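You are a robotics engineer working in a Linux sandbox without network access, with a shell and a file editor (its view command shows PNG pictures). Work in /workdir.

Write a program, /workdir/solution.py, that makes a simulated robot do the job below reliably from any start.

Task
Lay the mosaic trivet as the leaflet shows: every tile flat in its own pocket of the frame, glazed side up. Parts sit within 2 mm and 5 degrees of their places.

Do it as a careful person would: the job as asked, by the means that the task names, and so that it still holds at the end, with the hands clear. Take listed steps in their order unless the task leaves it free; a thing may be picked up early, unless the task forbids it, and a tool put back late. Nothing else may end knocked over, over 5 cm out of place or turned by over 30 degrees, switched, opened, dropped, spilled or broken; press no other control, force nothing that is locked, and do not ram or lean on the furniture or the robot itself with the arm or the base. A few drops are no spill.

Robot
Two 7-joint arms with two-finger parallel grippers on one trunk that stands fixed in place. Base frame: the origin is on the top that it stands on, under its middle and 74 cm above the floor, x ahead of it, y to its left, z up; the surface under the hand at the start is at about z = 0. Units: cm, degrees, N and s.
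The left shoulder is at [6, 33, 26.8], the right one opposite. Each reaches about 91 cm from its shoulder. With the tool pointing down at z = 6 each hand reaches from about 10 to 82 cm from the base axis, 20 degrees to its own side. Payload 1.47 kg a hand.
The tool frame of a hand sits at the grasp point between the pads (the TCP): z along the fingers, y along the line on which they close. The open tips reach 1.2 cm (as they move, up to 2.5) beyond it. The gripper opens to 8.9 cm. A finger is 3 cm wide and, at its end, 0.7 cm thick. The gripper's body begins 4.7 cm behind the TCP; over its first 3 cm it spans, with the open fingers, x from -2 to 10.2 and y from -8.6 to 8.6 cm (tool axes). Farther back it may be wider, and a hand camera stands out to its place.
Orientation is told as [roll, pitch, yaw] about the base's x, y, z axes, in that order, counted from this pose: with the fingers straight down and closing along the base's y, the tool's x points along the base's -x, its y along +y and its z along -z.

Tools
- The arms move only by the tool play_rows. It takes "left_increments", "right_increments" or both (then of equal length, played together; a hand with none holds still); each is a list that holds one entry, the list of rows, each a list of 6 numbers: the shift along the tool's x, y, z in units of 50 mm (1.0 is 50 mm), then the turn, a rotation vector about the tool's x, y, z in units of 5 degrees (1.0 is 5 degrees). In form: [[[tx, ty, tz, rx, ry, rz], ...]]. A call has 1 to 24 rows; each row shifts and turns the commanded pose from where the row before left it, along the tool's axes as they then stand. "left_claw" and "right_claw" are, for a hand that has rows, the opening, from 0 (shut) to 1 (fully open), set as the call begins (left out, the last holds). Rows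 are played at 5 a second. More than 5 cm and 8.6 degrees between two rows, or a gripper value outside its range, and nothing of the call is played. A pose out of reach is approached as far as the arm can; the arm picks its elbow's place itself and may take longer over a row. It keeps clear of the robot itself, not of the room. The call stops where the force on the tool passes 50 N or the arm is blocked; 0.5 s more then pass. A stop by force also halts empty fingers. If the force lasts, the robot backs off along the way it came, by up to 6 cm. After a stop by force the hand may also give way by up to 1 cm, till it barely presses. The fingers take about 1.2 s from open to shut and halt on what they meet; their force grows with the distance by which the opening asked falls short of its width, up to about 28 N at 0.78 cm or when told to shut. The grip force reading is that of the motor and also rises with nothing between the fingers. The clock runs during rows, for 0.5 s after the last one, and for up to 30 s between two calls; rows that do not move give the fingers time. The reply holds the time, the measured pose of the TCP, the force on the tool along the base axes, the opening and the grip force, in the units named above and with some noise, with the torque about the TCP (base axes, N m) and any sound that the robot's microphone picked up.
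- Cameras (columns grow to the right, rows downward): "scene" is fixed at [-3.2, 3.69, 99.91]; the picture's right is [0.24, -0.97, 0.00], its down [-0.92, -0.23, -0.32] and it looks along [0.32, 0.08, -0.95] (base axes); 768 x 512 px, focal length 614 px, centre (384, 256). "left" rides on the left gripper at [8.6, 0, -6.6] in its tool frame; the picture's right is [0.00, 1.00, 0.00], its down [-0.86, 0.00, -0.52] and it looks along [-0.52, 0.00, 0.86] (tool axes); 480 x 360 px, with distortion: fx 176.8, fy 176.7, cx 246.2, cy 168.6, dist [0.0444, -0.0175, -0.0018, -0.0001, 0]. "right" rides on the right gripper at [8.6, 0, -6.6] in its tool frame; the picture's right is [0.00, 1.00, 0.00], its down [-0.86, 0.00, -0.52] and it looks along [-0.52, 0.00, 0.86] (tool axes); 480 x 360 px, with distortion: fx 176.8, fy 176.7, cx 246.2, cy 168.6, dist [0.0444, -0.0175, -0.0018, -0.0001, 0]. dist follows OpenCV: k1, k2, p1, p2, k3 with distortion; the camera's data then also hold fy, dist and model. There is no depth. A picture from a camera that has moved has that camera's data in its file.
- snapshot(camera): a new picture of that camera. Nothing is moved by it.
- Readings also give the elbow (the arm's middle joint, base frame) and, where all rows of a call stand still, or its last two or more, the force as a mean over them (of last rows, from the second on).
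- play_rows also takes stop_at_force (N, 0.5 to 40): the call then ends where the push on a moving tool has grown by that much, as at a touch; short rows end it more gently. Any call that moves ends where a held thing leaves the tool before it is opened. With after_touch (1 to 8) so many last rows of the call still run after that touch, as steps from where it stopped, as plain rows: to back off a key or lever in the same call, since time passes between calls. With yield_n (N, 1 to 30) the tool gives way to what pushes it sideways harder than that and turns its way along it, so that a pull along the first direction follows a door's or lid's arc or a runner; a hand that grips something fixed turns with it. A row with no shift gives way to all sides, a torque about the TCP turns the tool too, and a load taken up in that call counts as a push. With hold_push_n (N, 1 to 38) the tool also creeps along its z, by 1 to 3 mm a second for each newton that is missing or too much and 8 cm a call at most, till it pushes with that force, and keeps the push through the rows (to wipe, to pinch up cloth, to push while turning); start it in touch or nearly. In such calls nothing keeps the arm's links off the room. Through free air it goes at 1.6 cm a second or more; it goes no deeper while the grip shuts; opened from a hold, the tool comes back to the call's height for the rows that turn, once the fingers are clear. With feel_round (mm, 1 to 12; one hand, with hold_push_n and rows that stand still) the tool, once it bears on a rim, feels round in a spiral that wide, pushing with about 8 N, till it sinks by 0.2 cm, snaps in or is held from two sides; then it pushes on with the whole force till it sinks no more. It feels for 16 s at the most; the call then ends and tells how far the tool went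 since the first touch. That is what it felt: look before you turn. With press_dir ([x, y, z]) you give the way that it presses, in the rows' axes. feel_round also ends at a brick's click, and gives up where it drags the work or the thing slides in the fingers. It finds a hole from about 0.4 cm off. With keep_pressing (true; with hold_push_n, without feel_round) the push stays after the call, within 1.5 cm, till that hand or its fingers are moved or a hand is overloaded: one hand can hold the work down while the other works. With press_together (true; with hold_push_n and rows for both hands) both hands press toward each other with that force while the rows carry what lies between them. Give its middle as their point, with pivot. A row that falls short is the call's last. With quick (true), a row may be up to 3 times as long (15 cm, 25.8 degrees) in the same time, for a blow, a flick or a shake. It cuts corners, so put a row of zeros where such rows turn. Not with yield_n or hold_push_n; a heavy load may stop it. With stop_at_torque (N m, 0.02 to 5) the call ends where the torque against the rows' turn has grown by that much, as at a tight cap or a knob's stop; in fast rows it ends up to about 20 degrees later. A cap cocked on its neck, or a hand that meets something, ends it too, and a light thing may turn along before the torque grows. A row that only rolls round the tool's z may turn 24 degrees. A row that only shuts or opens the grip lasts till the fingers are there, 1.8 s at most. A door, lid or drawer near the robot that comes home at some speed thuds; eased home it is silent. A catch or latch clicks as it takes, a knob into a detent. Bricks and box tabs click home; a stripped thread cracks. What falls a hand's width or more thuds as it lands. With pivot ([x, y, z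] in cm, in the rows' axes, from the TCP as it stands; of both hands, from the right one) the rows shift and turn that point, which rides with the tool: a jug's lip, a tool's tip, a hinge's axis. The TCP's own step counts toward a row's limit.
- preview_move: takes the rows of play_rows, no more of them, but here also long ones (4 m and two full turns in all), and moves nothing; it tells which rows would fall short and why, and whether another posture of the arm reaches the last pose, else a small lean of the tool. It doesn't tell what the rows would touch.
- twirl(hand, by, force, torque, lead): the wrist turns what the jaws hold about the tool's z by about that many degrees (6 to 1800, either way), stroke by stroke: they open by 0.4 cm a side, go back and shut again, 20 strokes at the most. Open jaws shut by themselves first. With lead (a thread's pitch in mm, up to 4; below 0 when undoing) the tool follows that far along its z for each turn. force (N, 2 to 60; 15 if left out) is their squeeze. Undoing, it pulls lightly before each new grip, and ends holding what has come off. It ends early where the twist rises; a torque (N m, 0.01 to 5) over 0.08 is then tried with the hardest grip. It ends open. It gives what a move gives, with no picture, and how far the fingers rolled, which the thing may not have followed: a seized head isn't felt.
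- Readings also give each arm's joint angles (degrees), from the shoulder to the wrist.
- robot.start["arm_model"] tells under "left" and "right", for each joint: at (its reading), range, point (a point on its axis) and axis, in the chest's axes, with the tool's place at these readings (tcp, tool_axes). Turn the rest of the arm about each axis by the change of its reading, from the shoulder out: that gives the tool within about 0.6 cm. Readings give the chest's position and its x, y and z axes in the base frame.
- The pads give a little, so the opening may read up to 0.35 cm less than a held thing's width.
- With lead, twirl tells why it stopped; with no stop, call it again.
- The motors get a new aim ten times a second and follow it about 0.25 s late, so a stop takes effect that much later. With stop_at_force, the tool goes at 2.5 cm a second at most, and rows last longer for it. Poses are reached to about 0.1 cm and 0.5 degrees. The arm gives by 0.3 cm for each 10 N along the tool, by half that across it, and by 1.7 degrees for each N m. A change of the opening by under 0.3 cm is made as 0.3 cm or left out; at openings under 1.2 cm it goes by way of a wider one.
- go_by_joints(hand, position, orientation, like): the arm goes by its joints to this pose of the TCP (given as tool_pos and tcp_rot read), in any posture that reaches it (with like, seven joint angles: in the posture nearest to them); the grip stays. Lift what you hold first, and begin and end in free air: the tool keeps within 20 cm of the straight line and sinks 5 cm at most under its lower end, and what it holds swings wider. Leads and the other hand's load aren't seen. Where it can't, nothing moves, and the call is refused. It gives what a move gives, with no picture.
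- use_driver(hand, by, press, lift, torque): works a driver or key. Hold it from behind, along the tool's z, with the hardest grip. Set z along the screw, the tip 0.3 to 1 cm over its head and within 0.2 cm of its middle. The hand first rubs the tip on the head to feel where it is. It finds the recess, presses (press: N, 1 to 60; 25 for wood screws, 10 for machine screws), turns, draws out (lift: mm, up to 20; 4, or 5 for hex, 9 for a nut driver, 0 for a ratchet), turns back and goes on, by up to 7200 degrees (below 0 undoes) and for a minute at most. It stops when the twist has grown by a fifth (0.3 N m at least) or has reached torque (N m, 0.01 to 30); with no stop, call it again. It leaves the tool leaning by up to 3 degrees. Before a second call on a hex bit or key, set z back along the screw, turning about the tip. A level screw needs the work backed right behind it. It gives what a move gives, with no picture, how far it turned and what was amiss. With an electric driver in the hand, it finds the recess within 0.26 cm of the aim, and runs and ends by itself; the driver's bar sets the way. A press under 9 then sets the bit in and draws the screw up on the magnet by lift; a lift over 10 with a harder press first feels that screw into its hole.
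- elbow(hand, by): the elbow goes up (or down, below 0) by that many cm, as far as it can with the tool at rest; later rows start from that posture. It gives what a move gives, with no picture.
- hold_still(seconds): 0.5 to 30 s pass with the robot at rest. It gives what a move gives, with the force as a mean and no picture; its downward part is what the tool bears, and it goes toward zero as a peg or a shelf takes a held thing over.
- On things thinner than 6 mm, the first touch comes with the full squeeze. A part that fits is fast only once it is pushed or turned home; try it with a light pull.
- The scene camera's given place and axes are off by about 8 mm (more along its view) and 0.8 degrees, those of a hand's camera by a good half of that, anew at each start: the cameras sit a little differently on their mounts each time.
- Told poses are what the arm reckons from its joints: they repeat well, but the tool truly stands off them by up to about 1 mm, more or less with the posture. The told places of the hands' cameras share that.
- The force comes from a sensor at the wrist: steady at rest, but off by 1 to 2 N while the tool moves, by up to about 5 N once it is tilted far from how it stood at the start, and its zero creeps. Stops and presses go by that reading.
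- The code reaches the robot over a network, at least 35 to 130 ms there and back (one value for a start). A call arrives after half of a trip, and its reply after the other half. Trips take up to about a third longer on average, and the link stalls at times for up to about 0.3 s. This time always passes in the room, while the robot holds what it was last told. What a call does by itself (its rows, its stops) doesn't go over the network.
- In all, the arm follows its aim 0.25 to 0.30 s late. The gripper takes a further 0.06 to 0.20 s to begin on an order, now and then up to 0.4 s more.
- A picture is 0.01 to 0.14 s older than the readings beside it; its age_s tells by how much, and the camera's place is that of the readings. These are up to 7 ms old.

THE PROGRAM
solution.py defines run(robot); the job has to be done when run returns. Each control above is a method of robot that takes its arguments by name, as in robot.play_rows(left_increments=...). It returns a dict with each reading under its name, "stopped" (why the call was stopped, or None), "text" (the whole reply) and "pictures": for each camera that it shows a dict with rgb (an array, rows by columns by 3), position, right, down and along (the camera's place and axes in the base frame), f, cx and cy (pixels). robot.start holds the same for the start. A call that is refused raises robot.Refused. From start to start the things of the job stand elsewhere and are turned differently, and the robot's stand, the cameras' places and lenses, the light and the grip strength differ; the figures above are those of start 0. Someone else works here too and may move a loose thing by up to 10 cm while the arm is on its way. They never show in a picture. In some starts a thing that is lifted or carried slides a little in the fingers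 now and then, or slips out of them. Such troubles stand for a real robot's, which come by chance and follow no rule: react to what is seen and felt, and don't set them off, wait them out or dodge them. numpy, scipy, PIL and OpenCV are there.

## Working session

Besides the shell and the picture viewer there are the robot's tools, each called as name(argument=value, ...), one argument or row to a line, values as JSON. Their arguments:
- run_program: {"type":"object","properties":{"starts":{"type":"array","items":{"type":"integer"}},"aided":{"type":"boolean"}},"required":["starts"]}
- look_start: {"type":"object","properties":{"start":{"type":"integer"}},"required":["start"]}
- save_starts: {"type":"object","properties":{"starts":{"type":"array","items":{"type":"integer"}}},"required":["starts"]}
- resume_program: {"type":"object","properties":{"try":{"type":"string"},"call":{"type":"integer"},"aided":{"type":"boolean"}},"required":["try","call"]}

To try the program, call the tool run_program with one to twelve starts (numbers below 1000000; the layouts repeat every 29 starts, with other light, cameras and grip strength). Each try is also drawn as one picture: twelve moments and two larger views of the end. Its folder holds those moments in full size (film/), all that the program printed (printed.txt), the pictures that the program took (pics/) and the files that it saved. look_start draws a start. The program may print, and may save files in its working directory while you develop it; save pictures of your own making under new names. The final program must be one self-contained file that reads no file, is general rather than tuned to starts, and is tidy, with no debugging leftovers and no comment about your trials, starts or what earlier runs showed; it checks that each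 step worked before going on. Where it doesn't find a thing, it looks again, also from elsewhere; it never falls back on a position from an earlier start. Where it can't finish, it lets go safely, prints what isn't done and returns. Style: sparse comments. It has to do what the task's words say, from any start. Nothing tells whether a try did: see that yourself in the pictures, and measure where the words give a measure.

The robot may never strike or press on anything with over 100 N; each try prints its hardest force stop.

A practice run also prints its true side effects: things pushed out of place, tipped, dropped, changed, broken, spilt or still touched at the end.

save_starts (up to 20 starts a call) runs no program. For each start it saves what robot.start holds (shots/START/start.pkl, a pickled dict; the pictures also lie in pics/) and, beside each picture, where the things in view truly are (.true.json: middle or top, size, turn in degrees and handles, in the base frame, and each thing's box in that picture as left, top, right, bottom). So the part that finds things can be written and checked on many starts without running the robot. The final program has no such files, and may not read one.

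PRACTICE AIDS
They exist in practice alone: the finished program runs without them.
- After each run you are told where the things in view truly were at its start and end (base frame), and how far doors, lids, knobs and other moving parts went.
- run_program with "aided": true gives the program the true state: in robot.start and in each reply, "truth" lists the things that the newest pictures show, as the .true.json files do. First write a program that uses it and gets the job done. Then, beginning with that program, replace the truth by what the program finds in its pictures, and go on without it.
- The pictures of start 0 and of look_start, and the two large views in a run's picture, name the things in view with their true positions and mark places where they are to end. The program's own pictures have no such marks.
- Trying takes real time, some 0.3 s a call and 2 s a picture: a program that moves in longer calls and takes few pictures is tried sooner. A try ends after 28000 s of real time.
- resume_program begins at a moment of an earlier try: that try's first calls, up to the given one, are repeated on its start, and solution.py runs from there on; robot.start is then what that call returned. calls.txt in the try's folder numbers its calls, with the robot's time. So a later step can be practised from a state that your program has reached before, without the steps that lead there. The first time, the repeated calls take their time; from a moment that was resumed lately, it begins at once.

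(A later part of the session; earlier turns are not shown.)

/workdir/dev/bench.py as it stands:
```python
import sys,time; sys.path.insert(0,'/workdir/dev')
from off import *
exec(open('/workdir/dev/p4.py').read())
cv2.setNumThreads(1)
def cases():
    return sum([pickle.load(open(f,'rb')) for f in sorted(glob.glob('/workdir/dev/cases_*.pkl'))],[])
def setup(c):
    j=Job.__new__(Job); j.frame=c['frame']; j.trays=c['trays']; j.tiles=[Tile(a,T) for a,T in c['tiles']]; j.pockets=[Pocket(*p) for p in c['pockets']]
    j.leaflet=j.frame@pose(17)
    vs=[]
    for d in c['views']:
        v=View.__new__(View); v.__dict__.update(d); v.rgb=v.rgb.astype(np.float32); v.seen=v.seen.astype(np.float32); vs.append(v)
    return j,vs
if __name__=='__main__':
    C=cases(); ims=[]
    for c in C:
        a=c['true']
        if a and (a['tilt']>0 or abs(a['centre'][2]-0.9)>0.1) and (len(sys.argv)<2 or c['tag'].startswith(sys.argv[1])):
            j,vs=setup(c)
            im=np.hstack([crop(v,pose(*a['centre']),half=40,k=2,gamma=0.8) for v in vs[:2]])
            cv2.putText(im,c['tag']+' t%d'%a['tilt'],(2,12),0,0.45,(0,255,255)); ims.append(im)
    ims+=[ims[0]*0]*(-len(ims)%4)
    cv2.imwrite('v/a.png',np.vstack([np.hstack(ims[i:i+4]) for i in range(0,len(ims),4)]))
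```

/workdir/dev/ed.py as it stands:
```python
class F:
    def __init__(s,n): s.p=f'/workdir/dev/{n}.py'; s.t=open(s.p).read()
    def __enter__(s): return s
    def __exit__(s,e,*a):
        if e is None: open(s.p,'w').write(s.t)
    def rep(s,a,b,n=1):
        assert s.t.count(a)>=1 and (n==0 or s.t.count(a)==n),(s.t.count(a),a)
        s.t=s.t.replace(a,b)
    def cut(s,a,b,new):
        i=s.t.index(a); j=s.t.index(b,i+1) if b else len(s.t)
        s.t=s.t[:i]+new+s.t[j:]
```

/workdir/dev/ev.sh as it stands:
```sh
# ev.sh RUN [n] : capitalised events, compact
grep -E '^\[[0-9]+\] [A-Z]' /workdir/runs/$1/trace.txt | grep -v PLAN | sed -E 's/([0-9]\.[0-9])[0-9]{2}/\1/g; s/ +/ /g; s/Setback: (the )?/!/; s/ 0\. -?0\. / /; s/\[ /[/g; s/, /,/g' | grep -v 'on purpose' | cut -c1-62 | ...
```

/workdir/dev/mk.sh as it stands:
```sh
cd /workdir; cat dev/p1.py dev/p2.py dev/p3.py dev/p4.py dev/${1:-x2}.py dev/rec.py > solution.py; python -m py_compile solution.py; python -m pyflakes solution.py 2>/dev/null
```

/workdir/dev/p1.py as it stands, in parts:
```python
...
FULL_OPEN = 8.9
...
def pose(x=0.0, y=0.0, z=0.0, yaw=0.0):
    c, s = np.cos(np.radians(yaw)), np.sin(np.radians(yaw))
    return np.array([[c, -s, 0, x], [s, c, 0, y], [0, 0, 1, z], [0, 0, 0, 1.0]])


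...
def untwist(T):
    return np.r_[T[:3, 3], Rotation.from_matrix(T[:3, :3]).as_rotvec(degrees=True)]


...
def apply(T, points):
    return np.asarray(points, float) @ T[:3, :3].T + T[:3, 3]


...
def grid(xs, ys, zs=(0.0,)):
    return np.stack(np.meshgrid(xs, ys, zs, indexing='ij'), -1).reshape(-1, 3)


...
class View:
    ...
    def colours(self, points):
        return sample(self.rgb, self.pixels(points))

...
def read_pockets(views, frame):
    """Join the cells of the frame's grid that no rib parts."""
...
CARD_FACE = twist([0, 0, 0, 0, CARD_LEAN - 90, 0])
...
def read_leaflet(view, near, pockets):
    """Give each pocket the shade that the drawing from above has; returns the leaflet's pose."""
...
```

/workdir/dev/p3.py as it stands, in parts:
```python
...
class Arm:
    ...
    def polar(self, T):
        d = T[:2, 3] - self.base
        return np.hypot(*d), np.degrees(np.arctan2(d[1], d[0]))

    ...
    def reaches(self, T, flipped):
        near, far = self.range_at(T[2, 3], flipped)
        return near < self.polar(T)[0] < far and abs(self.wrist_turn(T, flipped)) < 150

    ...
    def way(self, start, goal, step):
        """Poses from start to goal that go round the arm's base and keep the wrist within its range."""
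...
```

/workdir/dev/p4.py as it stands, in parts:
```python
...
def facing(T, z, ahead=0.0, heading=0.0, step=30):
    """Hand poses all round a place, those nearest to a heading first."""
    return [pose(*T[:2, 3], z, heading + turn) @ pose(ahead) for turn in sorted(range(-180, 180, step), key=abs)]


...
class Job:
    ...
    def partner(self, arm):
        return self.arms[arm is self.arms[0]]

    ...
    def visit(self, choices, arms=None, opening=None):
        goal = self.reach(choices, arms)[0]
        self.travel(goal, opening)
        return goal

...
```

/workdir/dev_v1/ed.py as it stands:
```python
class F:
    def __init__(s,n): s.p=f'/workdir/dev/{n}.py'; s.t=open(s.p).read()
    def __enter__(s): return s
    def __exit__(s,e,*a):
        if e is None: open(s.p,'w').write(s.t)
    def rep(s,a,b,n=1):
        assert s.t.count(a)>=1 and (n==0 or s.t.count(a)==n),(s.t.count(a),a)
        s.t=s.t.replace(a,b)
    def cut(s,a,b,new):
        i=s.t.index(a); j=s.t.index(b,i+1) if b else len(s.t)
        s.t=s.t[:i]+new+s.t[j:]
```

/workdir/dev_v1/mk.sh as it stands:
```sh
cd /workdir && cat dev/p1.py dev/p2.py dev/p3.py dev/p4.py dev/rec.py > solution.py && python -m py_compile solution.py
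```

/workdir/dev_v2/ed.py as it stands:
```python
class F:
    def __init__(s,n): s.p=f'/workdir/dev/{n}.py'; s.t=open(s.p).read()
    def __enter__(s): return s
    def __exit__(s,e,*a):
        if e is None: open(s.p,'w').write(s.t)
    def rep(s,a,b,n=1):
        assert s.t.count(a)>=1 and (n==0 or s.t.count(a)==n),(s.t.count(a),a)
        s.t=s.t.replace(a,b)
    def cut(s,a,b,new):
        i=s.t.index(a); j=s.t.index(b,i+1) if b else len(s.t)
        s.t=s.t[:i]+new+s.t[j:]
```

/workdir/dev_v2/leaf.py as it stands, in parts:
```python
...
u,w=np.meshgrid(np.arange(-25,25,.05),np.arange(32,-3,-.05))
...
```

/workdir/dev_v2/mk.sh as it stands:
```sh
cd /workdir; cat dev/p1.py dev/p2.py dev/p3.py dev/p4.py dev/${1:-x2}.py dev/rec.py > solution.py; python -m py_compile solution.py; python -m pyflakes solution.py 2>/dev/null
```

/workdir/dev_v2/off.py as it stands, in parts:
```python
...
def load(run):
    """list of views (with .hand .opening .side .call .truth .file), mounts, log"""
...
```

```bash
cd /workdir && cat dev/off.py && python - <<'E'
import sys; sys.path.insert(0,'dev')
from ed import F
with F('p4') as f:
    f.rep("""        self.visit(facing(place, 20, -3, heading)[:3] + facing(place, 21, 2.5, heading), arms, FULL_OPEN)
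""","""        self.visit(facing(place, 20, -3, heading)[:3] + facing(pose(4) @ place, 22, -5, heading), arms, FULL_OPEN)
""")
    f.rep("""            if own < 8.2 or other < np.interp(T[2, 3], (9, 13), (10.5, 15.5)) or self.partner(arm).polar(T)[0] < 20.5:
                return False
""","""            if own < 8.2 or other < np.interp(T[2, 3], (9, 13), (10.5, 15.5)):
                return False
""")
    f.rep("""            if not arm.reaches(T, flipped):
""","""            if not arm.reaches(T, flipped) or self.partner(arm).polar(T)[0] < (28 if flipped else 20.5):
""")
E
python dev/bench.py 21
```

```text
import pickle, glob, json, sys, os, cv2, numpy as np
sys.path.insert(0,'/workdir/dev')
from mont import mont
np.set_printoptions(suppress=True, linewidth=200, precision=3, legacy='1.25')
exec(open('/workdir/dev/p1.py').read()+open('/workdir/dev/p2.py').read()+open('/workdir/dev/p3.py').read())
def load(run):
    """list of views (with .hand .opening .side .call .truth .file), mounts, log"""
    start, log = pickle.load(open(f'/workdir/runs/{run}/log.pkl','rb'))
    files=sorted([f for f in glob.glob(f'/workdir/runs/{run}/pics/*.png') if '/000_' not in f], key=lambda f:int(os.path.basename(f).split('_')[0]))
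    mounts={e[1]:e[2] for e in log if e[0]=='mount'}
    views=[]; last=start; k=0; n=0
    for name,kw,r in log:
        if not isinstance(kw,dict): continue
        n+=1
        if not isinstance(r,dict): continue
        if 'left_tool_pos' in r: last=r
        if name=='snapshot':
            side=kw['camera']; f=files[k]; k+=1
            if side=='scene': continue
            class Rb:
                def snapshot(s,camera): return {'pictures':{side:{**r['pictures'][side],'rgb':cv2.imread(f)[...,::-1]}}}
            Rb.start=start
            a=Arm(Rb(),side); a.read(last)
            if side in mounts: a.mount=mounts[side][0]; a.calibrated=True
            v=a.look(); v.hand=a.hand; v.opening=a.opening; v.side=side; v.call=n; v.truth=r.get('truth'); v.file=f
            views.append(v)
    return views,mounts,log
def crop(v,T,half=70,k=4,gamma=0.6,cells=None,edges=None):
    c=v.pixels(T[:3,3]); M=np.array([[k,0,k*(half-c[0])],[0,k,k*(half*.75-c[1])]])
    im=255*(v.rgb[...,::-1]/255)**gamma; im[...,2]+=25*(1-v.seen)
    im=cv2.warpAffine(im.clip(0,255).astype(np.uint8),M,(2*half*k,int(1.5*half*k)),flags=cv2.INTER_CUBIC)
    P=lambda uv: tuple(int(x*16) for x in M@[*uv,1])
    if cells:
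        for p in v.pixels(corners_of(cells,T)): cv2.circle(im,P(p),24,(0,255,255),-1,cv2.LINE_AA,4)
    if edges is not None:
        for p in edges.uv: cv2.circle(im,P(p),20,(0,0,255),-1,cv2.LINE_AA,4)
    return im
```

View /workdir/v/a.png

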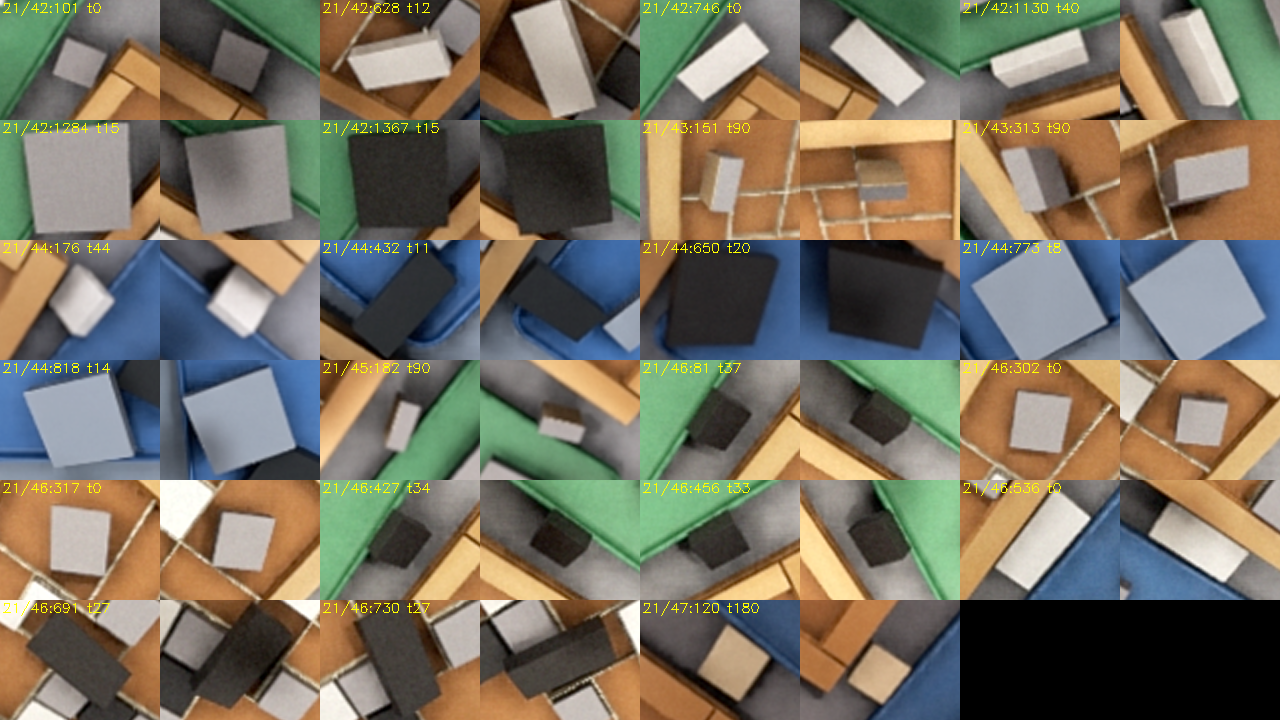

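```bash
cd /workdir && python - <<'E'
import sys; sys.path.insert(0,'dev')
from ed import F
with F('p4') as f:
    f.rep("""            ways += zip(lengths + 60 * rubs, shifts)
        for _, shift in sorted(ways, key=lambda way: way[0]):
""","""            gaps = -apply(np.linalg.inv(self.leaflet), T[:3, 3] + shifts)[:, 0]
            ways += zip(lengths + 200 * rubs + 3 * np.maximum(0, 9 - gaps), shifts)
        for _, shift in sorted(ways, key=lambda way: way[0]):
""")
E
bash dev/mk.sh
```

```text
(no output)
```

run_program(
  starts=[100,101,102,103,104,105,106,107,108,109],
)

```text
start 100: the program ran to its end; ended at 1341 s after 539 calls; force stops 0; side effects: none; picture: runs/022_start100/film.png
truly, at the start (base frame, cm): trivet frame middle [31.0, 15.0, 1.1], turned -90.0 degrees; large black tile middle [35.7, 50.0, 0.9], turned -40.0 degrees; large white tile middle [38.6, -2.7, 0.9], turned -87.0 degrees; large grey tile middle [22.3, 33.3, 0.9], turned -88.0 degrees; large black tile middle [22.3, -18.7, 0.9], turned 114.0 degrees; oblong white tile middle [37.7, 33.3, 0.9], turned -84.0 degrees; oblong black tile middle [36.2, -16.7, 0.9], turned -62.0 degrees; oblong white tile middle [27.6, 43.3, 0.9], turned -13.0 degrees; oblong black tile middle [30.7, -10.2, 0.9], turned -98.0 degrees; oblong white tile middle [22.3, 48.7, 0.9], turned -94.0 degrees; oblong grey tile middle [23.3, -2.3, 0.9], turned -8.0 degrees; small grey tile middle [35.5, 40.5, 0.9], turned 11.0 degrees; small grey tile middle [36.3, -9.5, 0.9], turned -165.0 degrees; small white tile middle [28.2, 51.6, 0.9], turned 50.0 degrees; small grey tile middle [30.9, -2.5, 0.9], turned -98.0 degrees; small black tile middle [30.0, 33.3, 0.9], turned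 -86.0 degrees
truly, at the end (base frame, cm): trivet frame middle [31.0, 15.0, 1.1], turned -90.0 degrees; large black tile middle [34.7, 20.2, 2.0], turned 0.0 degrees; large white tile middle [32.1, 9.9, 2.0], turned 0.0 degrees; large grey tile middle [26.9, 17.7, 2.0], turned -90.0 degrees; large black tile middle [24.3, 9.8, 2.0], turned -90.0 degrees; oblong white tile middle [34.7, 16.3, 2.0], turned 0.0 degrees; oblong black tile middle [36.0, 12.4, 2.0], turned -90.0 degrees; oblong white tile middle [24.3, 13.7, 2.0], turned 0.0 degrees; oblong black tile middle [30.8, 15.1, 2.0], turned -90.0 degrees; oblong white tile middle [29.5, 21.5, 2.0], turned -180.0 degrees; oblong grey tile middle [23.0, 20.2, 2.0], turned -90.0 degrees; small grey tile middle [33.4, 13.8, 2.0], turned 0.0 degrees; small grey tile middle [28.2, 8.5, 2.0], turned -88.0 degrees; small white tile middle [23.0, 16.4, 2.0], turned 0.0 degrees; small grey tile middle [28.2, 13.7, 2.0], turned -91.0 degrees; small black tile middle [28.2, 11.1, 2.0], turned -90.0 degrees
[539] The mosaic is laid.

start 101: the program ran to its end; ended at 1255 s after 493 calls; force stops 0; side effects: none; picture: runs/022_start101/film.png
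truly, at the start (base frame, cm): trivet frame middle [31.0, 5.0, 1.1], turned -90.0 degrees; large black tile middle [37.7, 38.7, 0.9], turned -4.0 degrees; large white tile middle [38.6, -13.2, 0.9], turned -87.0 degrees; large grey tile middle [22.3, 23.3, 0.9], turned -88.0 degrees; large black tile middle [22.8, -28.1, 0.9], turned 5.0 degrees; oblong white tile middle [37.7, 23.3, 0.9], turned -84.0 degrees; oblong black tile middle [38.2, -28.5, 0.9], turned -98.0 degrees; oblong white tile middle [31.4, 28.3, 0.9], turned -169.0 degrees; oblong black tile middle [33.5, -22.3, 0.9], turned 19.0 degrees; oblong white tile middle [22.1, 40.8, 0.9], turned 62.0 degrees; oblong grey tile middle [23.2, -12.7, 0.9], turned -9.0 degrees; small grey tile middle [37.7, 31.0, 0.9], turned -83.0 degrees; small grey tile middle [40.4, -19.0, 0.9], turned 106.0 degrees; small white tile middle [30.0, 38.7, 0.9], turned -5.0 degrees; small grey tile middle [30.9, -12.9, 0.9], turned -98.0 degrees; small black tile middle [30.0, 23.3, 0.9], turned -86.0 degrees
truly, at the end (base frame, cm): trivet frame middle [31.0, 5.0, 1.1], turned -90.0 degrees; large black tile middle [24.3, -0.2, 2.0], turned 0.0 degrees; large white tile middle [32.1, -0.2, 2.0], turned 0.0 degrees; large grey tile middle [26.9, 7.6, 2.0], turned -90.0 degrees; large black tile middle [34.7, 10.2, 2.0], turned 90.0 degrees; oblong white tile middle [29.5, 11.5, 2.0], turned 0.0 degrees; oblong black tile middle [30.8, 5.1, 2.0], turned -90.0 degrees; oblong white tile middle [24.3, 3.7, 2.0], turned 180.0 degrees; oblong black tile middle [36.0, 2.4, 2.0], turned -90.0 degrees; oblong white tile middle [34.7, 6.3, 2.0], turned -180.0 degrees; oblong grey tile middle [23.0, 10.2, 2.0], turned 90.0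 degrees; small grey tile middle [28.2, -1.5, 2.0], turned 0.0 degrees; small grey tile middle [36.0, -1.5, 2.0], turned 90.0 degrees; small white tile middle [23.0, 6.4, 2.0], turned -90.0 degrees; small grey tile middle [28.2, 3.7, 2.0], turned 180.0 degrees; small black tile middle [25.6, 11.5, 2.0], turned -90.0 degrees
[493] The mosaic is laid.

start 102: the program ran to its end; ended at 1347 s after 526 calls; force stops 0; side effects: none; picture: runs/022_start102/film.png
truly, at the start (base frame, cm): trivet frame middle [31.0, 15.0, 1.1], turned -90.0 degrees; large black tile middle [37.7, 48.7, 0.9], turned -4.0 degrees; large white tile middle [37.9, -3.9, 0.9], turned -90.0 degrees; large grey tile middle [22.3, 33.3, 0.9], turned -88.0 degrees; large black tile middle [21.7, -19.7, 0.9], turned 146.0 degrees; oblong white tile middle [37.7, 33.3, 0.9], turned -84.0 degrees; oblong black tile middle [34.9, -16.1, 0.9], turned 17.0 degrees; oblong white tile middle [30.0, 41.0, 0.9], turned -3.0 degrees; oblong black tile middle [29.5, -10.9, 0.9], turned -101.0 degrees; oblong white tile middle [22.3, 48.7, 0.9], turned -94.0 degrees; oblong grey tile middle [22.5, -2.6, 0.9], turned -12.0 degrees; small grey tile middle [37.7, 41.0, 0.9], turned -83.0 degrees; small grey tile middle [28.9, -18.3, 0.9], turned -100.0 degrees; small white tile middle [30.0, 48.7, 0.9], turned -5.0 degrees; small grey tile middle [30.2, -3.2, 0.9], turned -101.0 degrees; small black tile middle [30.0, 33.3, 0.9], turned -86.0 degrees
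truly, at the end (base frame, cm): trivet frame middle [31.0, 15.0, 1.1], turned -90.0 degrees; large black tile middle [24.3, 9.8, 2.0], turned 0.0 degrees; large white tile middle [32.1, 9.8, 2.0], turned -90.0 degrees; large grey tile middle [26.9, 17.6, 2.0], turned -90.0 degrees; large black tile middle [34.7, 20.2, 2.0], turned 0.0 degrees; oblong white tile middle [29.5, 21.5, 2.0], turned 0.0 degrees; oblong black tile middle [36.0, 12.5, 2.0], turned 90.0 degrees; oblong white tile middle [24.3, 13.7, 2.0], turned 0.0 degrees; oblong black tile middle [30.8, 15.0, 2.0], turned -89.0 degrees; oblong white tile middle [34.7, 16.3, 2.0], turned 0.0 degrees; oblong grey tile middle [23.0, 20.2, 2.0], turned -90.0 degrees; small grey tile middle [36.0, 8.6, 2.0], turned 0.0 degrees; small grey tile middle [33.4, 13.8, 2.0], turned 180.0 degrees; small white tile middle [30.8, 19.0, 2.0], turned 0.0 degrees; small grey tile middle [28.2, 8.5, 2.0], turned -90.0 degrees; small black tile middle [28.2, 11.1, 2.0], turned -90.0 degrees
[526] The mosaic is laid.

start 103: the program ran to its end; ended at 1258 s after 503 calls; force stops 0; side effects: none; picture: runs/022_start103/film.png
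truly, at the start (base frame, cm): trivet frame middle [36.0, 15.0, 1.1], turned -90.0 degrees; large black tile middle [40.2, 50.8, 0.9], turned -89.0 degrees; large white tile middle [43.5, -4.0, 0.9], turned -88.0 degrees; large grey tile middle [27.3, 33.3, 0.9], turned -88.0 degrees; large black tile middle [29.0, -17.2, 0.9], turned 60.0 degrees; oblong white tile middle [42.7, 33.3, 0.9], turned -84.0 degrees; oblong black tile middle [45.3, -20.6, 0.9], turned -116.0 degrees; oblong white tile middle [37.8, 41.1, 0.9], turned -72.0 degrees; oblong black tile middle [36.9, -13.9, 0.9], turned -37.0 degrees; oblong white tile middle [25.8, 48.5, 0.9], turned -103.0 degrees; oblong grey tile middle [28.1, -3.3, 0.9], turned -9.0 degrees; small grey tile middle [32.0, 42.4, 0.9], turned 98.0 degrees; small grey tile middle [43.1, -11.7, 0.9], turned -90.0 degrees; small white tile middle [32.6, 51.0, 0.9], turned -53.0 degrees; small grey tile middle [35.8, -3.7, 0.9], turned -99.0 degrees; small black tile middle [35.0, 33.3, 0.9], turned -86.0 degrees
truly, at the end (base frame, cm): trivet frame middle [36.0, 15.0, 1.1], turned -90.0 degrees; large black tile middle [39.7, 20.2, 2.0], turned -90.0 degrees; large white tile middle [37.1, 9.8, 2.0], turned 0.0 degrees; large grey tile middle [31.9, 17.6, 2.0], turned 0.0 degrees; large black tile middle [29.3, 9.8, 2.0], turned 90.0 degrees; oblong white tile middle [39.7, 16.3, 2.0], turned 180.0 degrees; oblong black tile middle [41.0, 12.4, 2.0], turned 90.0 degrees; oblong white tile middle [29.3, 13.7, 2.0], turned 0.0 degrees; oblong black tile middle [35.8, 15.1, 2.0], turned -90.0 degrees; oblong white tile middle [34.5, 21.5, 2.0], turned 180.0 degrees; oblong grey tile middle [28.0, 20.2, 2.0], turned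 -90.0 degrees; small grey tile middle [41.0, 8.5, 2.0], turned 179.0 degrees; small grey tile middle [33.2, 8.5, 2.0], turned 0.0 degrees; small white tile middle [28.0, 16.4, 2.0], turned 0.0 degrees; small grey tile middle [33.2, 13.7, 2.0], turned -90.0 degrees; small black tile middle [33.2, 11.1, 2.0], turned 1.0 degrees
[503] The mosaic is laid.

start 104: the program ran to its end; ended at 1172 s after 498 calls; force stops 0; side effects: none; picture: runs/022_start104/film.png
truly, at the start (base frame, cm): trivet frame middle [31.0, 20.0, 1.1], turned -90.0 degrees; large black tile middle [37.7, 53.7, 0.9], turned -4.0 degrees; large white tile middle [37.7, 1.7, 0.9], turned -86.0 degrees; large grey tile middle [22.3, 38.3, 0.9], turned -88.0 degrees; large black tile middle [27.0, -15.5, 0.9], turned 119.0 degrees; oblong white tile middle [37.7, 38.3, 0.9], turned -84.0 degrees; oblong black tile middle [20.9, -13.0, 0.9], turned 87.0 degrees; oblong white tile middle [29.0, 46.8, 0.9], turned 141.0 degrees; oblong black tile middle [28.7, -6.0, 0.9], turned -154.0 degrees; oblong white tile middle [22.3, 53.7, 0.9], turned -94.0 degrees; oblong grey tile middle [22.3, 1.7, 0.9], turned -7.0 degrees; small grey tile middle [35.7, 43.6, 0.9], turned 167.0 degrees; small grey tile middle [41.5, -5.1, 0.9], turned -59.0 degrees; small white tile middle [32.1, 56.7, 0.9], turned 175.0 degrees; small grey tile middle [30.0, 1.7, 0.9], turned -97.0 degrees; small black tile middle [30.0, 38.3, 0.9], turned -86.0 degrees
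truly, at the end (base frame, cm): trivet frame middle [31.0, 20.0, 1.1], turned -90.0 degrees; large black tile middle [24.3, 14.8, 2.0], turned 0.0 degrees; large white tile middle [32.1, 14.8, 2.0], turned -90.0 degrees; large grey tile middle [26.9, 22.6, 2.0], turned 180.0 degrees; large black tile middle [34.7, 25.2, 2.0], turned -180.0 degrees; oblong white tile middle [29.5, 26.5, 2.0], turned 0.0 degrees; oblong black tile middle [36.0, 17.4, 2.0], turned 90.0 degrees; oblong white tile middle [24.3, 18.7, 2.0], turned -180.0 degrees; oblong black tile middle [30.8, 20.1, 2.0], turned -90.0 degrees; oblong white tile middle [34.7, 21.3, 2.0], turned -180.0 degrees; oblong grey tile middle [23.0, 25.2, 2.0], turned 90.0 degrees; small grey tile middle [33.4, 18.7, 2.0], turned 90.0 degrees; small grey tile middle [28.2, 18.7, 2.0], turned -90.0 degrees; small white tile middle [23.0, 21.3, 2.0], turned 90.0 degrees; small grey tile middle [28.2, 13.5, 2.0], turned -90.0 degrees; small black tile middle [28.2, 16.1, 2.0], turned -90.0 degrees
[498] The mosaic is laid.

start 105: the program ran to its end; ended at 2678 s after 1002 calls; force stops 0; side effects: none; picture: runs/022_start105/film.png
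truly, at the start (base frame, cm): trivet frame middle [31.0, 10.0, 1.1], turned -90.0 degrees; large black tile middle [37.7, 43.7, 0.9], turned -4.0 degrees; large white tile middle [37.7, -8.3, 0.9], turned -86.0 degrees; large grey tile middle [22.3, 28.3, 0.9], turned -88.0 degrees; large black tile middle [23.1, -25.3, 0.9], turned 5.0 degrees; oblong white tile middle [37.7, 28.3, 0.9], turned -84.0 degrees; oblong black tile middle [37.4, -26.9, 0.9], turned -10.0 degrees; oblong white tile middle [32.0, 35.0, 0.9], turned 25.0 degrees; oblong black tile middle [30.0, -16.0, 0.9], turned -96.0 degrees; oblong white tile middle [22.3, 43.7, 0.9], turned -94.0 degrees; oblong grey tile middle [22.3, -8.3, 0.9], turned -7.0 degrees; small grey tile middle [37.7, 36.0, 0.9], turned -83.0 degrees; small grey tile middle [40.6, -15.5, 0.9], turned 111.0 degrees; small white tile middle [29.7, 46.5, 0.9], turned -180.0 degrees; small grey tile middle [30.0, -8.3, 0.9], turned -97.0 degrees; small black tile middle [30.0, 28.3, 0.9], turned -86.0 degrees
truly, at the end (base frame, cm): trivet frame middle [31.0, 10.0, 1.1], turned -90.0 degrees; large black tile middle [24.3, 4.8, 2.0], turned 0.0 degrees; large white tile middle [32.1, 4.8, 2.0], turned 0.0 degrees; large grey tile middle [26.9, 12.6, 2.0], turned -90.0 degrees; large black tile middle [34.7, 15.2, 2.0], turned 0.0 degrees; oblong white tile middle [24.3, 8.7, 2.0], turned -1.0 degrees; oblong black tile middle [36.0, 7.4, 2.0], turned -90.0 degrees; oblong white tile middle [29.5, 16.5, 2.0], turned 180.0 degrees; oblong black tile middle [30.8, 10.0, 2.0], turned 91.0 degrees; oblong white tile middle [34.7, 11.3, 2.0], turned -180.0 degrees; oblong grey tile middle [23.0, 15.2, 2.0], turned -90.0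 degrees; small grey tile middle [33.4, 8.7, 2.0], turned 0.0 degrees; small grey tile middle [36.0, 3.5, 2.0], turned -180.0 degrees; small white tile middle [30.8, 13.9, 2.0], turned -90.0 degrees; small grey tile middle [28.2, 3.5, 2.0], turned -180.0 degrees; small black tile middle [25.6, 16.5, 2.0], turned 0.0 degrees
[1002] The mosaic is laid.

start 106: the program ran to its end; ended at 1359 s after 533 calls; force stops 0; side effects: none; picture: runs/022_start106/film.png
truly, at the start (base frame, cm): trivet frame middle [36.0, 15.0, 1.1], turned -90.0 degrees; large black tile middle [41.1, 49.8, 0.9], turned 157.0 degrees; large white tile middle [42.9, -2.2, 0.9], turned -86.0 degrees; large grey tile middle [27.3, 33.3, 0.9], turned -88.0 degrees; large black tile middle [27.3, -17.4, 0.9], turned 6.0 degrees; oblong white tile middle [42.7, 33.3, 0.9], turned -84.0 degrees; oblong black tile middle [44.9, -10.9, 0.9], turned 80.0 degrees; oblong white tile middle [31.2, 48.0, 0.9], turned 89.0 degrees; oblong black tile middle [35.1, -9.8, 0.9], turned -97.0 degrees; oblong white tile middle [27.3, 48.7, 0.9], turned -94.0 degrees; oblong grey tile middle [27.5, -2.0, 0.9], turned -8.0 degrees; small grey tile middle [42.7, 41.0, 0.9], turned -83.0 degrees; small grey tile middle [32.8, -15.3, 0.9], turned 102.0 degrees; small white tile middle [33.8, 37.8, 0.9], turned 57.0 degrees; small grey tile middle [35.2, -2.1, 0.9], turned -97.0 degrees; small black tile middle [35.0, 33.3, 0.9], turned -86.0 degrees
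truly, at the end (base frame, cm): trivet frame middle [36.0, 15.0, 1.1], turned -90.0 degrees; large black tile middle [39.7, 20.2, 2.0], turned 90.0 degrees; large white tile middle [37.1, 9.8, 2.0], turned 0.0 degrees; large grey tile middle [31.9, 17.6, 2.0], turned 180.0 degrees; large black tile middle [29.3, 9.8, 2.0], turned 0.0 degrees; oblong white tile middle [29.3, 13.7, 2.0], turned 0.0 degrees; oblong black tile middle [41.0, 12.4, 2.0], turned 90.0 degrees; oblong white tile middle [34.5, 21.5, 2.0], turned 0.0 degrees; oblong black tile middle [35.8, 15.0, 2.0], turned -90.0 degrees; oblong white tile middle [39.7, 16.3, 2.0], turned 180.0 degrees; oblong grey tile middle [28.0, 20.2, 2.0], turned -90.0 degrees; small grey tile middle [41.0, 8.5, 2.0], turned 0.0 degrees; small grey tile middle [38.4, 13.7, 2.0], turned -180.0 degrees; small white tile middle [28.0, 16.4, 2.0], turned 0.0 degrees; small grey tile middle [33.2, 13.7, 2.0], turned -90.0 degrees; small black tile middle [33.2, 11.1, 2.0], turned 0.0 degrees
[533] The mosaic is laid.

start 107: the program ran to its end; ended at 1207 s after 492 calls; force stops 0; side effects: none; picture: runs/022_start107/film.png
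truly, at the start (base frame, cm): trivet frame middle [31.0, 20.0, 1.1], turned -90.0 degrees; large black tile middle [39.1, 55.0, 0.9], turned 118.0 degrees; large white tile middle [37.7, 1.7, 0.9], turned -86.0 degrees; large grey tile middle [22.3, 38.3, 0.9], turned -88.0 degrees; large black tile middle [23.3, -12.2, 0.9], turned 175.0 degrees; oblong white tile middle [37.7, 38.3, 0.9], turned -84.0 degrees; oblong black tile middle [36.8, -6.4, 0.9], turned 77.0 degrees; oblong white tile middle [30.0, 46.0, 0.9], turned -3.0 degrees; oblong black tile middle [31.0, -7.1, 0.9], turned -176.0 degrees; oblong white tile middle [23.7, 50.8, 0.9], turned -6.0 degrees; oblong grey tile middle [22.3, 1.7, 0.9], turned -7.0 degrees; small grey tile middle [26.4, 57.3, 0.9], turned 17.0 degrees; small grey tile middle [41.7, -5.2, 0.9], turned -78.0 degrees; small white tile middle [31.2, 52.0, 0.9], turned 42.0 degrees; small grey tile middle [30.0, 1.7, 0.9], turned -97.0 degrees; small black tile middle [30.0, 38.3, 0.9], turned -86.0 degrees
truly, at the end (base frame, cm): trivet frame middle [31.0, 20.0, 1.1], turned -90.0 degrees; large black tile middle [34.7, 25.2, 2.0], turned 180.0 degrees; large white tile middle [32.1, 14.8, 2.0], turned -90.0 degrees; large grey tile middle [26.9, 22.6, 2.0], turned -180.0 degrees; large black tile middle [24.3, 14.8, 2.0], turned 180.0 degrees; oblong white tile middle [34.7, 21.3, 2.0], turned 0.0 degrees; oblong black tile middle [30.8, 20.0, 2.0], turned 91.0 degrees; oblong white tile middle [24.3, 18.8, 2.0], turned 0.0 degrees; oblong black tile middle [36.0, 17.4, 2.0], turned -90.0 degrees; oblong white tile middle [29.5, 26.5, 2.0], turned 0.0 degrees; oblong grey tile middle [23.0, 25.2, 2.0], turned -90.0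 degrees; small grey tile middle [28.2, 18.7, 2.0], turned 90.0 degrees; small grey tile middle [28.2, 13.5, 2.0], turned -1.0 degrees; small white tile middle [30.8, 24.0, 2.0], turned 0.0 degrees; small grey tile middle [33.4, 18.8, 2.0], turned -90.0 degrees; small black tile middle [28.2, 16.1, 2.0], turned -90.0 degrees
[492] The mosaic is laid.

start 108: the program ran to its end; ended at 1083 s after 438 calls; force stops 0; side effects: none; picture: runs/022_start108/film.png
truly, at the start (base frame, cm): trivet frame middle [36.0, 10.0, 1.1], turned -90.0 degrees; large black tile middle [42.7, 36.6, 0.9], turned 38.0 degrees; large white tile middle [42.7, -8.3, 0.9], turned -86.0 degrees; large grey tile middle [27.3, 28.3, 0.9], turned -88.0 degrees; large black tile middle [26.4, -22.6, 0.9], turned 104.0 degrees; oblong white tile middle [42.7, 28.3, 0.9], turned -84.0 degrees; oblong black tile middle [40.2, -25.8, 0.9], turned -93.0 degrees; oblong white tile middle [33.1, 34.4, 0.9], turned 170.0 degrees; oblong black tile middle [36.6, -13.8, 0.9], turned 104.0 degrees; oblong white tile middle [27.3, 43.7, 0.9], turned -94.0 degrees; oblong grey tile middle [27.3, -8.3, 0.9], turned -7.0 degrees; small grey tile middle [36.2, 41.2, 0.9], turned 105.0 degrees; small grey tile middle [43.4, -14.7, 0.9], turned -171.0 degrees; small white tile middle [31.7, 43.6, 0.9], turned 138.0 degrees; small grey tile middle [35.0, -8.3, 0.9], turned -97.0 degrees; small black tile middle [35.0, 28.3, 0.9], turned -86.0 degrees
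truly, at the end (base frame, cm): trivet frame middle [36.0, 10.0, 1.1], turned -90.0 degrees; large black tile middle [29.3, 4.8, 2.0], turned 0.0 degrees; large white tile middle [37.1, 4.8, 2.0], turned 0.0 degrees; large grey tile middle [31.9, 12.6, 2.0], turned -90.0 degrees; large black tile middle [39.7, 15.2, 2.0], turned 0.0 degrees; oblong white tile middle [34.5, 16.5, 2.0], turned 0.0 degrees; oblong black tile middle [41.0, 7.4, 2.0], turned -90.0 degrees; oblong white tile middle [29.3, 8.8, 2.0], turned -180.0 degrees; oblong black tile middle [35.8, 10.1, 2.0], turned 90.0 degrees; oblong white tile middle [39.7, 11.3, 2.0], turned -180.0 degrees; oblong grey tile middle [28.0, 15.2, 2.0], turned -90.0 degrees; small grey tile middle [41.0, 3.6, 2.0], turned -179.0 degrees; small grey tile middle [33.2, 3.5, 2.0], turned -90.0 degrees; small white tile middle [28.0, 11.4, 2.0], turned -180.0 degrees; small grey tile middle [33.2, 8.7, 2.0], turned -90.0 degrees; small black tile middle [30.6, 16.5, 2.0], turned 0.0 degrees
[438] The mosaic is laid.

start 109: the program ran to its end; ended at 1233 s after 486 calls; force stops 0; side effects: none; picture: runs/022_start109/film.png
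truly, at the start (base frame, cm): trivet frame middle [36.0, 5.0, 1.1], turned -90.0 degrees; large black tile middle [42.7, 38.7, 0.9], turned -4.0 degrees; large white tile middle [43.7, -14.2, 0.9], turned -90.0 degrees; large grey tile middle [27.3, 23.3, 0.9], turned -88.0 degrees; large black tile middle [26.8, -26.1, 0.9], turned -95.0 degrees; oblong white tile middle [42.7, 23.3, 0.9], turned -84.0 degrees; oblong black tile middle [45.9, -28.5, 0.9], turned 104.0 degrees; oblong white tile middle [38.1, 30.2, 0.9], turned -58.0 degrees; oblong black tile middle [31.7, -19.3, 0.9], turned -165.0 degrees; oblong white tile middle [26.9, 30.2, 0.9], turned -68.0 degrees; oblong grey tile middle [28.4, -13.0, 0.9], turned -11.0 degrees; small grey tile middle [45.7, 32.3, 0.9], turned 88.0 degrees; small grey tile middle [41.3, -20.0, 0.9], turned 83.0 degrees; small white tile middle [32.6, 37.5, 0.9], turned 117.0 degrees; small grey tile middle [36.1, -13.6, 0.9], turned -101.0 degrees; small black tile middle [35.0, 23.3, 0.9], turned -86.0 degrees
truly, at the end (base frame, cm): trivet frame middle [36.0, 5.0, 1.1], turned -90.0 degrees; large black tile middle [29.3, -0.2, 2.0], turned -90.0 degrees; large white tile middle [37.1, -0.2, 2.0], turned 0.0 degrees; large grey tile middle [31.9, 7.6, 2.0], turned -90.0 degrees; large black tile middle [39.7, 10.2, 2.0], turned -90.0 degrees; oblong white tile middle [34.5, 11.5, 2.0], turned 0.0 degrees; oblong black tile middle [41.0, 2.4, 2.0], turned 90.0 degrees; oblong white tile middle [29.3, 3.8, 2.0], turned 0.0 degrees; oblong black tile middle [35.8, 5.0, 2.0], turned -90.0 degrees; oblong white tile middle [39.7, 6.3, 2.0], turned 0.0 degrees; oblong grey tile middle [28.0, 10.2, 2.0], turned -91.0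 degrees; small grey tile middle [41.0, -1.5, 2.0], turned 0.0 degrees; small grey tile middle [33.2, 3.7, 2.0], turned 0.0 degrees; small white tile middle [28.0, 6.4, 2.0], turned -180.0 degrees; small grey tile middle [38.4, 3.7, 2.0], turned -180.0 degrees; small black tile middle [30.6, 11.5, 2.0], turned -90.0 degrees
[486] The mosaic is laid.
```

```bash
cd /workdir; for s in 100 101 102 103 104 105 106 107 108 109; do echo -n "$s: "; bash dev/ev.sh 022_start$s; done; ls runs/022_start100 runs/022_start100/film
```

```text
100: [192] SLIDE [28.2 51.6 1.4 ] [-1.1 -1.6 0. ];[370] RELOCATE -0.58 [24.4 33.5 2.81 5.8] 5.0;[421] !tile slipped out of the fingers;[439] STRAY (2,2) 3 [25.0 -3.8 1.42 ] 1 0.54 0.71;[466] SLIDE [35.5 50.1 1.4 ] [-0.6 -0.7 0. ];[488] !tile slipped out of the fingers;[506] STRAY (2,2) 4 [32.7 34.1 1.4] 2 0.61 0.81;[539] The mosaic is laid.;
101: [338] SLIDE [22.0 40.7 1.4 ] [-0.9 -0.3 0. ];[351] !fingers get no hold of the tiles that are due;[365] RELOCATE -0.63 [21.24 40.7 3.05 -0. -0. -119.9] 2.4;[493] The mosaic is laid.;
102: [96] !nothing was felt where a surface was seen;[109] STRAY (1,1) 3 [36.5 38.0 1.4] 3 0.63 0.83;[197] SLIDE [32.5 -21.8 1.4 ] [1.1 1.0 0. ];[232] SLIDE [38.7 -22.1 1.4 ] [-1.41 0.5 0. ];[442] SLIDE [21.4 -19.39 1.4 ] [0.9 0.4 0. ];[482] RELOCATE -0.6 [24.1 33.3 2.81 0.1] 5.0;[526] The mosaic is laid.;
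103: [210] SLIDE [32.5 51.0 1.4 ] [-1.2 -0.7 0. ];[224] !fingers get no hold of the tiles that are due;[365] SLIDE [45.3 -20.4 1.4 ] [-2.9 0.1 0. ];[503] The mosaic is laid.;
104: [172] SLIDE [41.4 -4.9 1.4 ] [-3. 0. 0.];[202] SLIDE [32.1 56.7 1.4 ] [-1.4 -0.4 0. ];[394] !nothing was felt where a surface was seen;[407] STRAY (2,2) 3 [44.7 59.96 2.87 ] 81 0.14 0.18;[463] SLIDE [27.1 -15.4 1.4 ] [0.8 0.4 0. ];[498] The mosaic is laid.;
105: [71] !fingers do not get down beside the tile;[83] STRAY (1,1) 3 [28.7 -5.4 1.4] 1 0.74 0.84;[113] !right arm fell short;[218] SLIDE [22.8 -19.7 1.4 ] [0.8 0.5 0. ];[254] SLIDE [40.5 -15.5 1.4 ] [-4. 0. 0.];[422] !tile slipped out of the fingers;[437] STRAY (2,1) 4 [26.4 35.6 1.4] 2 0.8 0.88;[466] SLIDE [37.1 -26.7 1.4 ] [-0.9 1.1 0. ];[557] !tile slipped out of the fingers;[572] STRAY (2,2) 4 [25.1 21.3 2.5] 17 0.64 1.06;[572] RELOCATE -0.46 [24.0 23.1 3.4 -61.4] 5.0;[597] STRAY (2,2) 4 [27.0 27.8 1.3] 2 0.73 0.69;[617] !tile slipped out of the fingers;[630] STRAY (2,2) 3 [27.0 27.8 1.3] 1 0.65 0.75;[659] RELOCATE -0.66 [22.9 -25.1 2.81 -83.9] 5.0;[675] !fingers get no hold of the tiles that are due;[688] RELOCATE -0.7 [22.6 -23.6 2.81 0.0] 5.0;[701] !fingers get no hold of the tiles that are due;[714] RELOCATE -0.69 [22.99 -23.5 2.81 0.0] 5.0;[729] !fingers get no hold of the tiles that are due;[742] RELOCATE -0.69 [22.46 -23.4 2.81 0.0] 5.0;[755] !fingers get no hold of the tiles that are due;[768] RELOCATE -0.7 [22.7 -24.0 2.81 0.0] 5.0;[780] !fingers get no hold of the tiles that are due;[793] RELOCATE -0.7 [23.0 -24.2 2.81 0.0] 5.0;[805] !fingers get no hold of the tiles that are due;[818] RELOCATE -0.66 [23.39 -23.5 2.81 0.0] 5.0;[831] !fingers get no hold of the tiles that are due;[844] RELOCATE -0.66 [22.3 -23.7 2.81 0.0] 5.0;[859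] !fingers get no hold of the tiles that are due;[872] RELOCATE -0.69 [23.77 -23.5 2.81 0.0] 5.0;[885] !fingers get no hold of the tiles that are due;[898] RELOCATE -0.66 [23.8 -23.8 2.81 0.0] 5.0;[910] !fingers get no hold of the tiles that are due;[923] RELOCATE -0.69 [23.3 -23.9 2.81 0.0] 5.0;[935] !fingers get no hold of the tiles that are due;[948] RELOCATE -0.68 [24.2 -23.6 2.81 0.0] 5.0;[961] !fingers get no hold of the tiles that are due;[1002] The mosaic is laid.;
106: [330] SLIDE [44.5 -10.9 1.4 ] [-2.9 0.3 0. ];[374] !tile slipped out of the fingers;[387] STRAY (2,2) 3 [26.9 -17.4 1.2] 2 0.59 0.58;[404] !tile slipped out of the fingers;[417] STRAY (2,2) 3 [32.0 23.4 3.4] 13 0.62 0.9;[417] RELOCATE -0.64 [32.0 23.3 4.8 85.3] 5.0;[433] STRAY (2,2) 3 [32.0 -1.5 1.3] 1 0.6 0.67;[498] SLIDE [44.9 -0.17 1.4 ] [-3.4 -0.3 0. ];[533] The mosaic is laid.;
107: [156] SLIDE [29.55 -16.6 1.4 ] [0.9 1.1 0. ];[189] SLIDE [41.6 -4.9 1.4 ] [-6.71 -9.9 0. ];[229] SLIDE [26.3 57.46 1.4 ] [-0.4 -1.9 0. ];[454] SLIDE [38.8 54.9 1.4 ] [-2. 0. 0.];[492] The mosaic is laid.;
108: [438] The mosaic is laid.;
109: [215] SLIDE [45.4 32.2 1.4 ] [-2.7 1.22 0. ];[354] SLIDE [45.9 -28.5 1.4 ] [-2.4 0.3 0. ];[486] The mosaic is laid.;
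runs/022_start100:
calls.txt
film
film.png
log.pkl
pics
printed.txt
solution.py
trace.txt

runs/022_start100/film:
00_0s.png
01_45s.png
02_98s.png
03_144s.png
04_205s.png
05_321s.png
06_454s.png
07_706s.png
08_824s.png
09_969s.png
10_1199s.png
11_1341s.png
```

View /workdir/runs/022_start105/film.png

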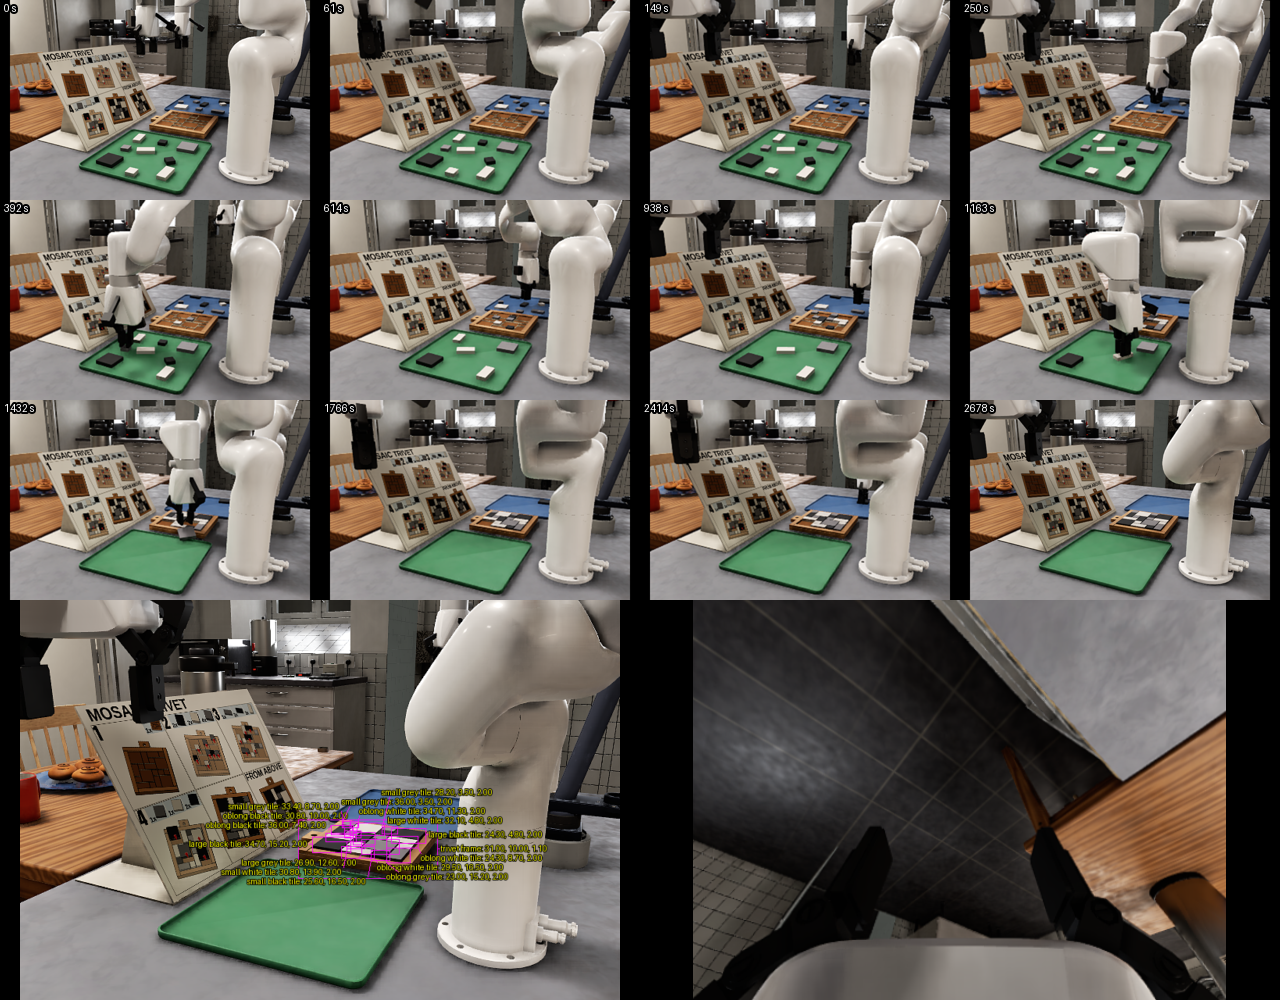

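```bash
cd /workdir && cat dev/leaf.py | head -30; python - <<'E'
import sys; sys.path.insert(0,'/workdir/dev')
from off import *
rows=[]
for run in ('022_start100','022_start108'):
    views,mounts,log=load(run)
    frame=mounts['left'][1]
    n=[i for i,l in enumerate(log) if l[0]=='mount'][0]
    n=sum(isinstance(l[1],dict) for l in log[:n])
    v=[v for v in views if v.call>n][0]
    pockets=read_pockets([w for w in views if w.call<=n][1:],frame)
    L=read_leaflet(v,pose(frame[0,3]+17,frame[1,3]),pockets)
    ups=np.arange(30.6,0,-0.04); rs=np.arange(21,-21,-0.04)
    im=v.colours(apply(L@CARD_FACE,grid(ups,rs)).reshape(len(ups),len(rs),3))
    rows.append(im[...,::-1])
    print(v.file, untwist(L))
cv2.imwrite('v/a.png',rows[0])
E
```

```text
from v0 import *
g,M,F,S,keep=pickle.load(open('ba.pkl','rb'))
log=pickle.load(open('../runs/005_start2/log.pkl','rb'))
V=[View(r['pictures'][c],M[0]) for t,c,r in log if t=='leaf']
def ray(v,uv):
    p=v.pic;K=np.array([[p['f'],0,p['cx']-.5],[0,p.get('fy',p['f']),p['cy']-.5],[0,0,1]])
    n=cv2.undistortPoints(np.array(uv,float).reshape(-1,1,2),K,p.get('dist',np.zeros(5))).reshape(-1,2)
    d=np.c_[n,np.ones(len(n))]@v.A.T; return d/np.linalg.norm(d,axis=1)[:,None]
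def tri(vs,uvs):
    A=np.zeros((3,3));b=np.zeros(3)
    for v,uv in zip(vs,uvs):
        d=ray(v,uv)[0];Q=np.eye(3)-np.outer(d,d);A+=Q;b+=Q@v.o
    P=np.linalg.solve(A,b);return P,max(np.linalg.norm(v.px(P)-uv) for v,uv in zip(vs,uvs))
sift=cv2.SIFT_create()
k=[sift.detectAndCompute(cv2.cvtColor(v.pic['rgb'],cv2.COLOR_RGB2GRAY),None) for v in V]
ms=[m for m,n in cv2.BFMatcher().knnMatch(k[0][1],k[1][1],k=2) if m.distance<.8*n.distance]
T=[tri(V,[np.array(k[0][0][m.queryIdx].pt)-.25,np.array(k[1][0][m.trainIdx].pt)-.25]) for m in ms]
P=np.array([p for p,e in T if e<.7 and p[2]>1 and 45<p[0]<65]);print(len(P))
for it in range(3):
    c=np.linalg.lstsq(np.c_[np.ones(len(P)),P[:,1]-20,P[:,2]],P[:,0],rcond=None)[0];e=np.c_[np.ones(len(P)),P[:,1]-20,P[:,2]]@c-P[:,0];P=P[abs(e)<2*e.std()]
print(c,e.std(),np.degrees(np.arctan(c[1:])))
o=np.array([c[0],20,0]);a=-np.array([c[1],1,0]);a/=np.linalg.norm(a);n=np.array([1,-c[1],-c[2]]);n/=np.linalg.norm(n);b=np.cross(a,n);b*=np.sign(b[2])
u,w=np.meshgrid(np.arange(-25,25,.05),np.arange(32,-3,-.05))
Q=o+u[...,None]*a+w[...,None]*b
cv2.imwrite('../v/a.png',np.vstack([v.at(v.px(Q)) for v in V])[:,:,::-1].clip(0,255).astype('u1'))
sv=[View(pickle.load(open(f'../shots/{i}/start.pkl','rb'))['pictures']['scene']) for i in (0,2,16)]
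print(tri(sv,[[427,400],[296,391],[213,391]]))
/workdir/runs/022_start100/pics/035_left.png [47.067 17.037  0.     0.     0.     1.406]
/workdir/runs/022_start108/pics/039_left.png [52.386 13.869  0.     0.     0.     0.885][ WARN:0@4.879] global loadsave.cpp:1063 imwrite_ Unsupported depth image for selected encoder is fallbacked to CV_8U.
```

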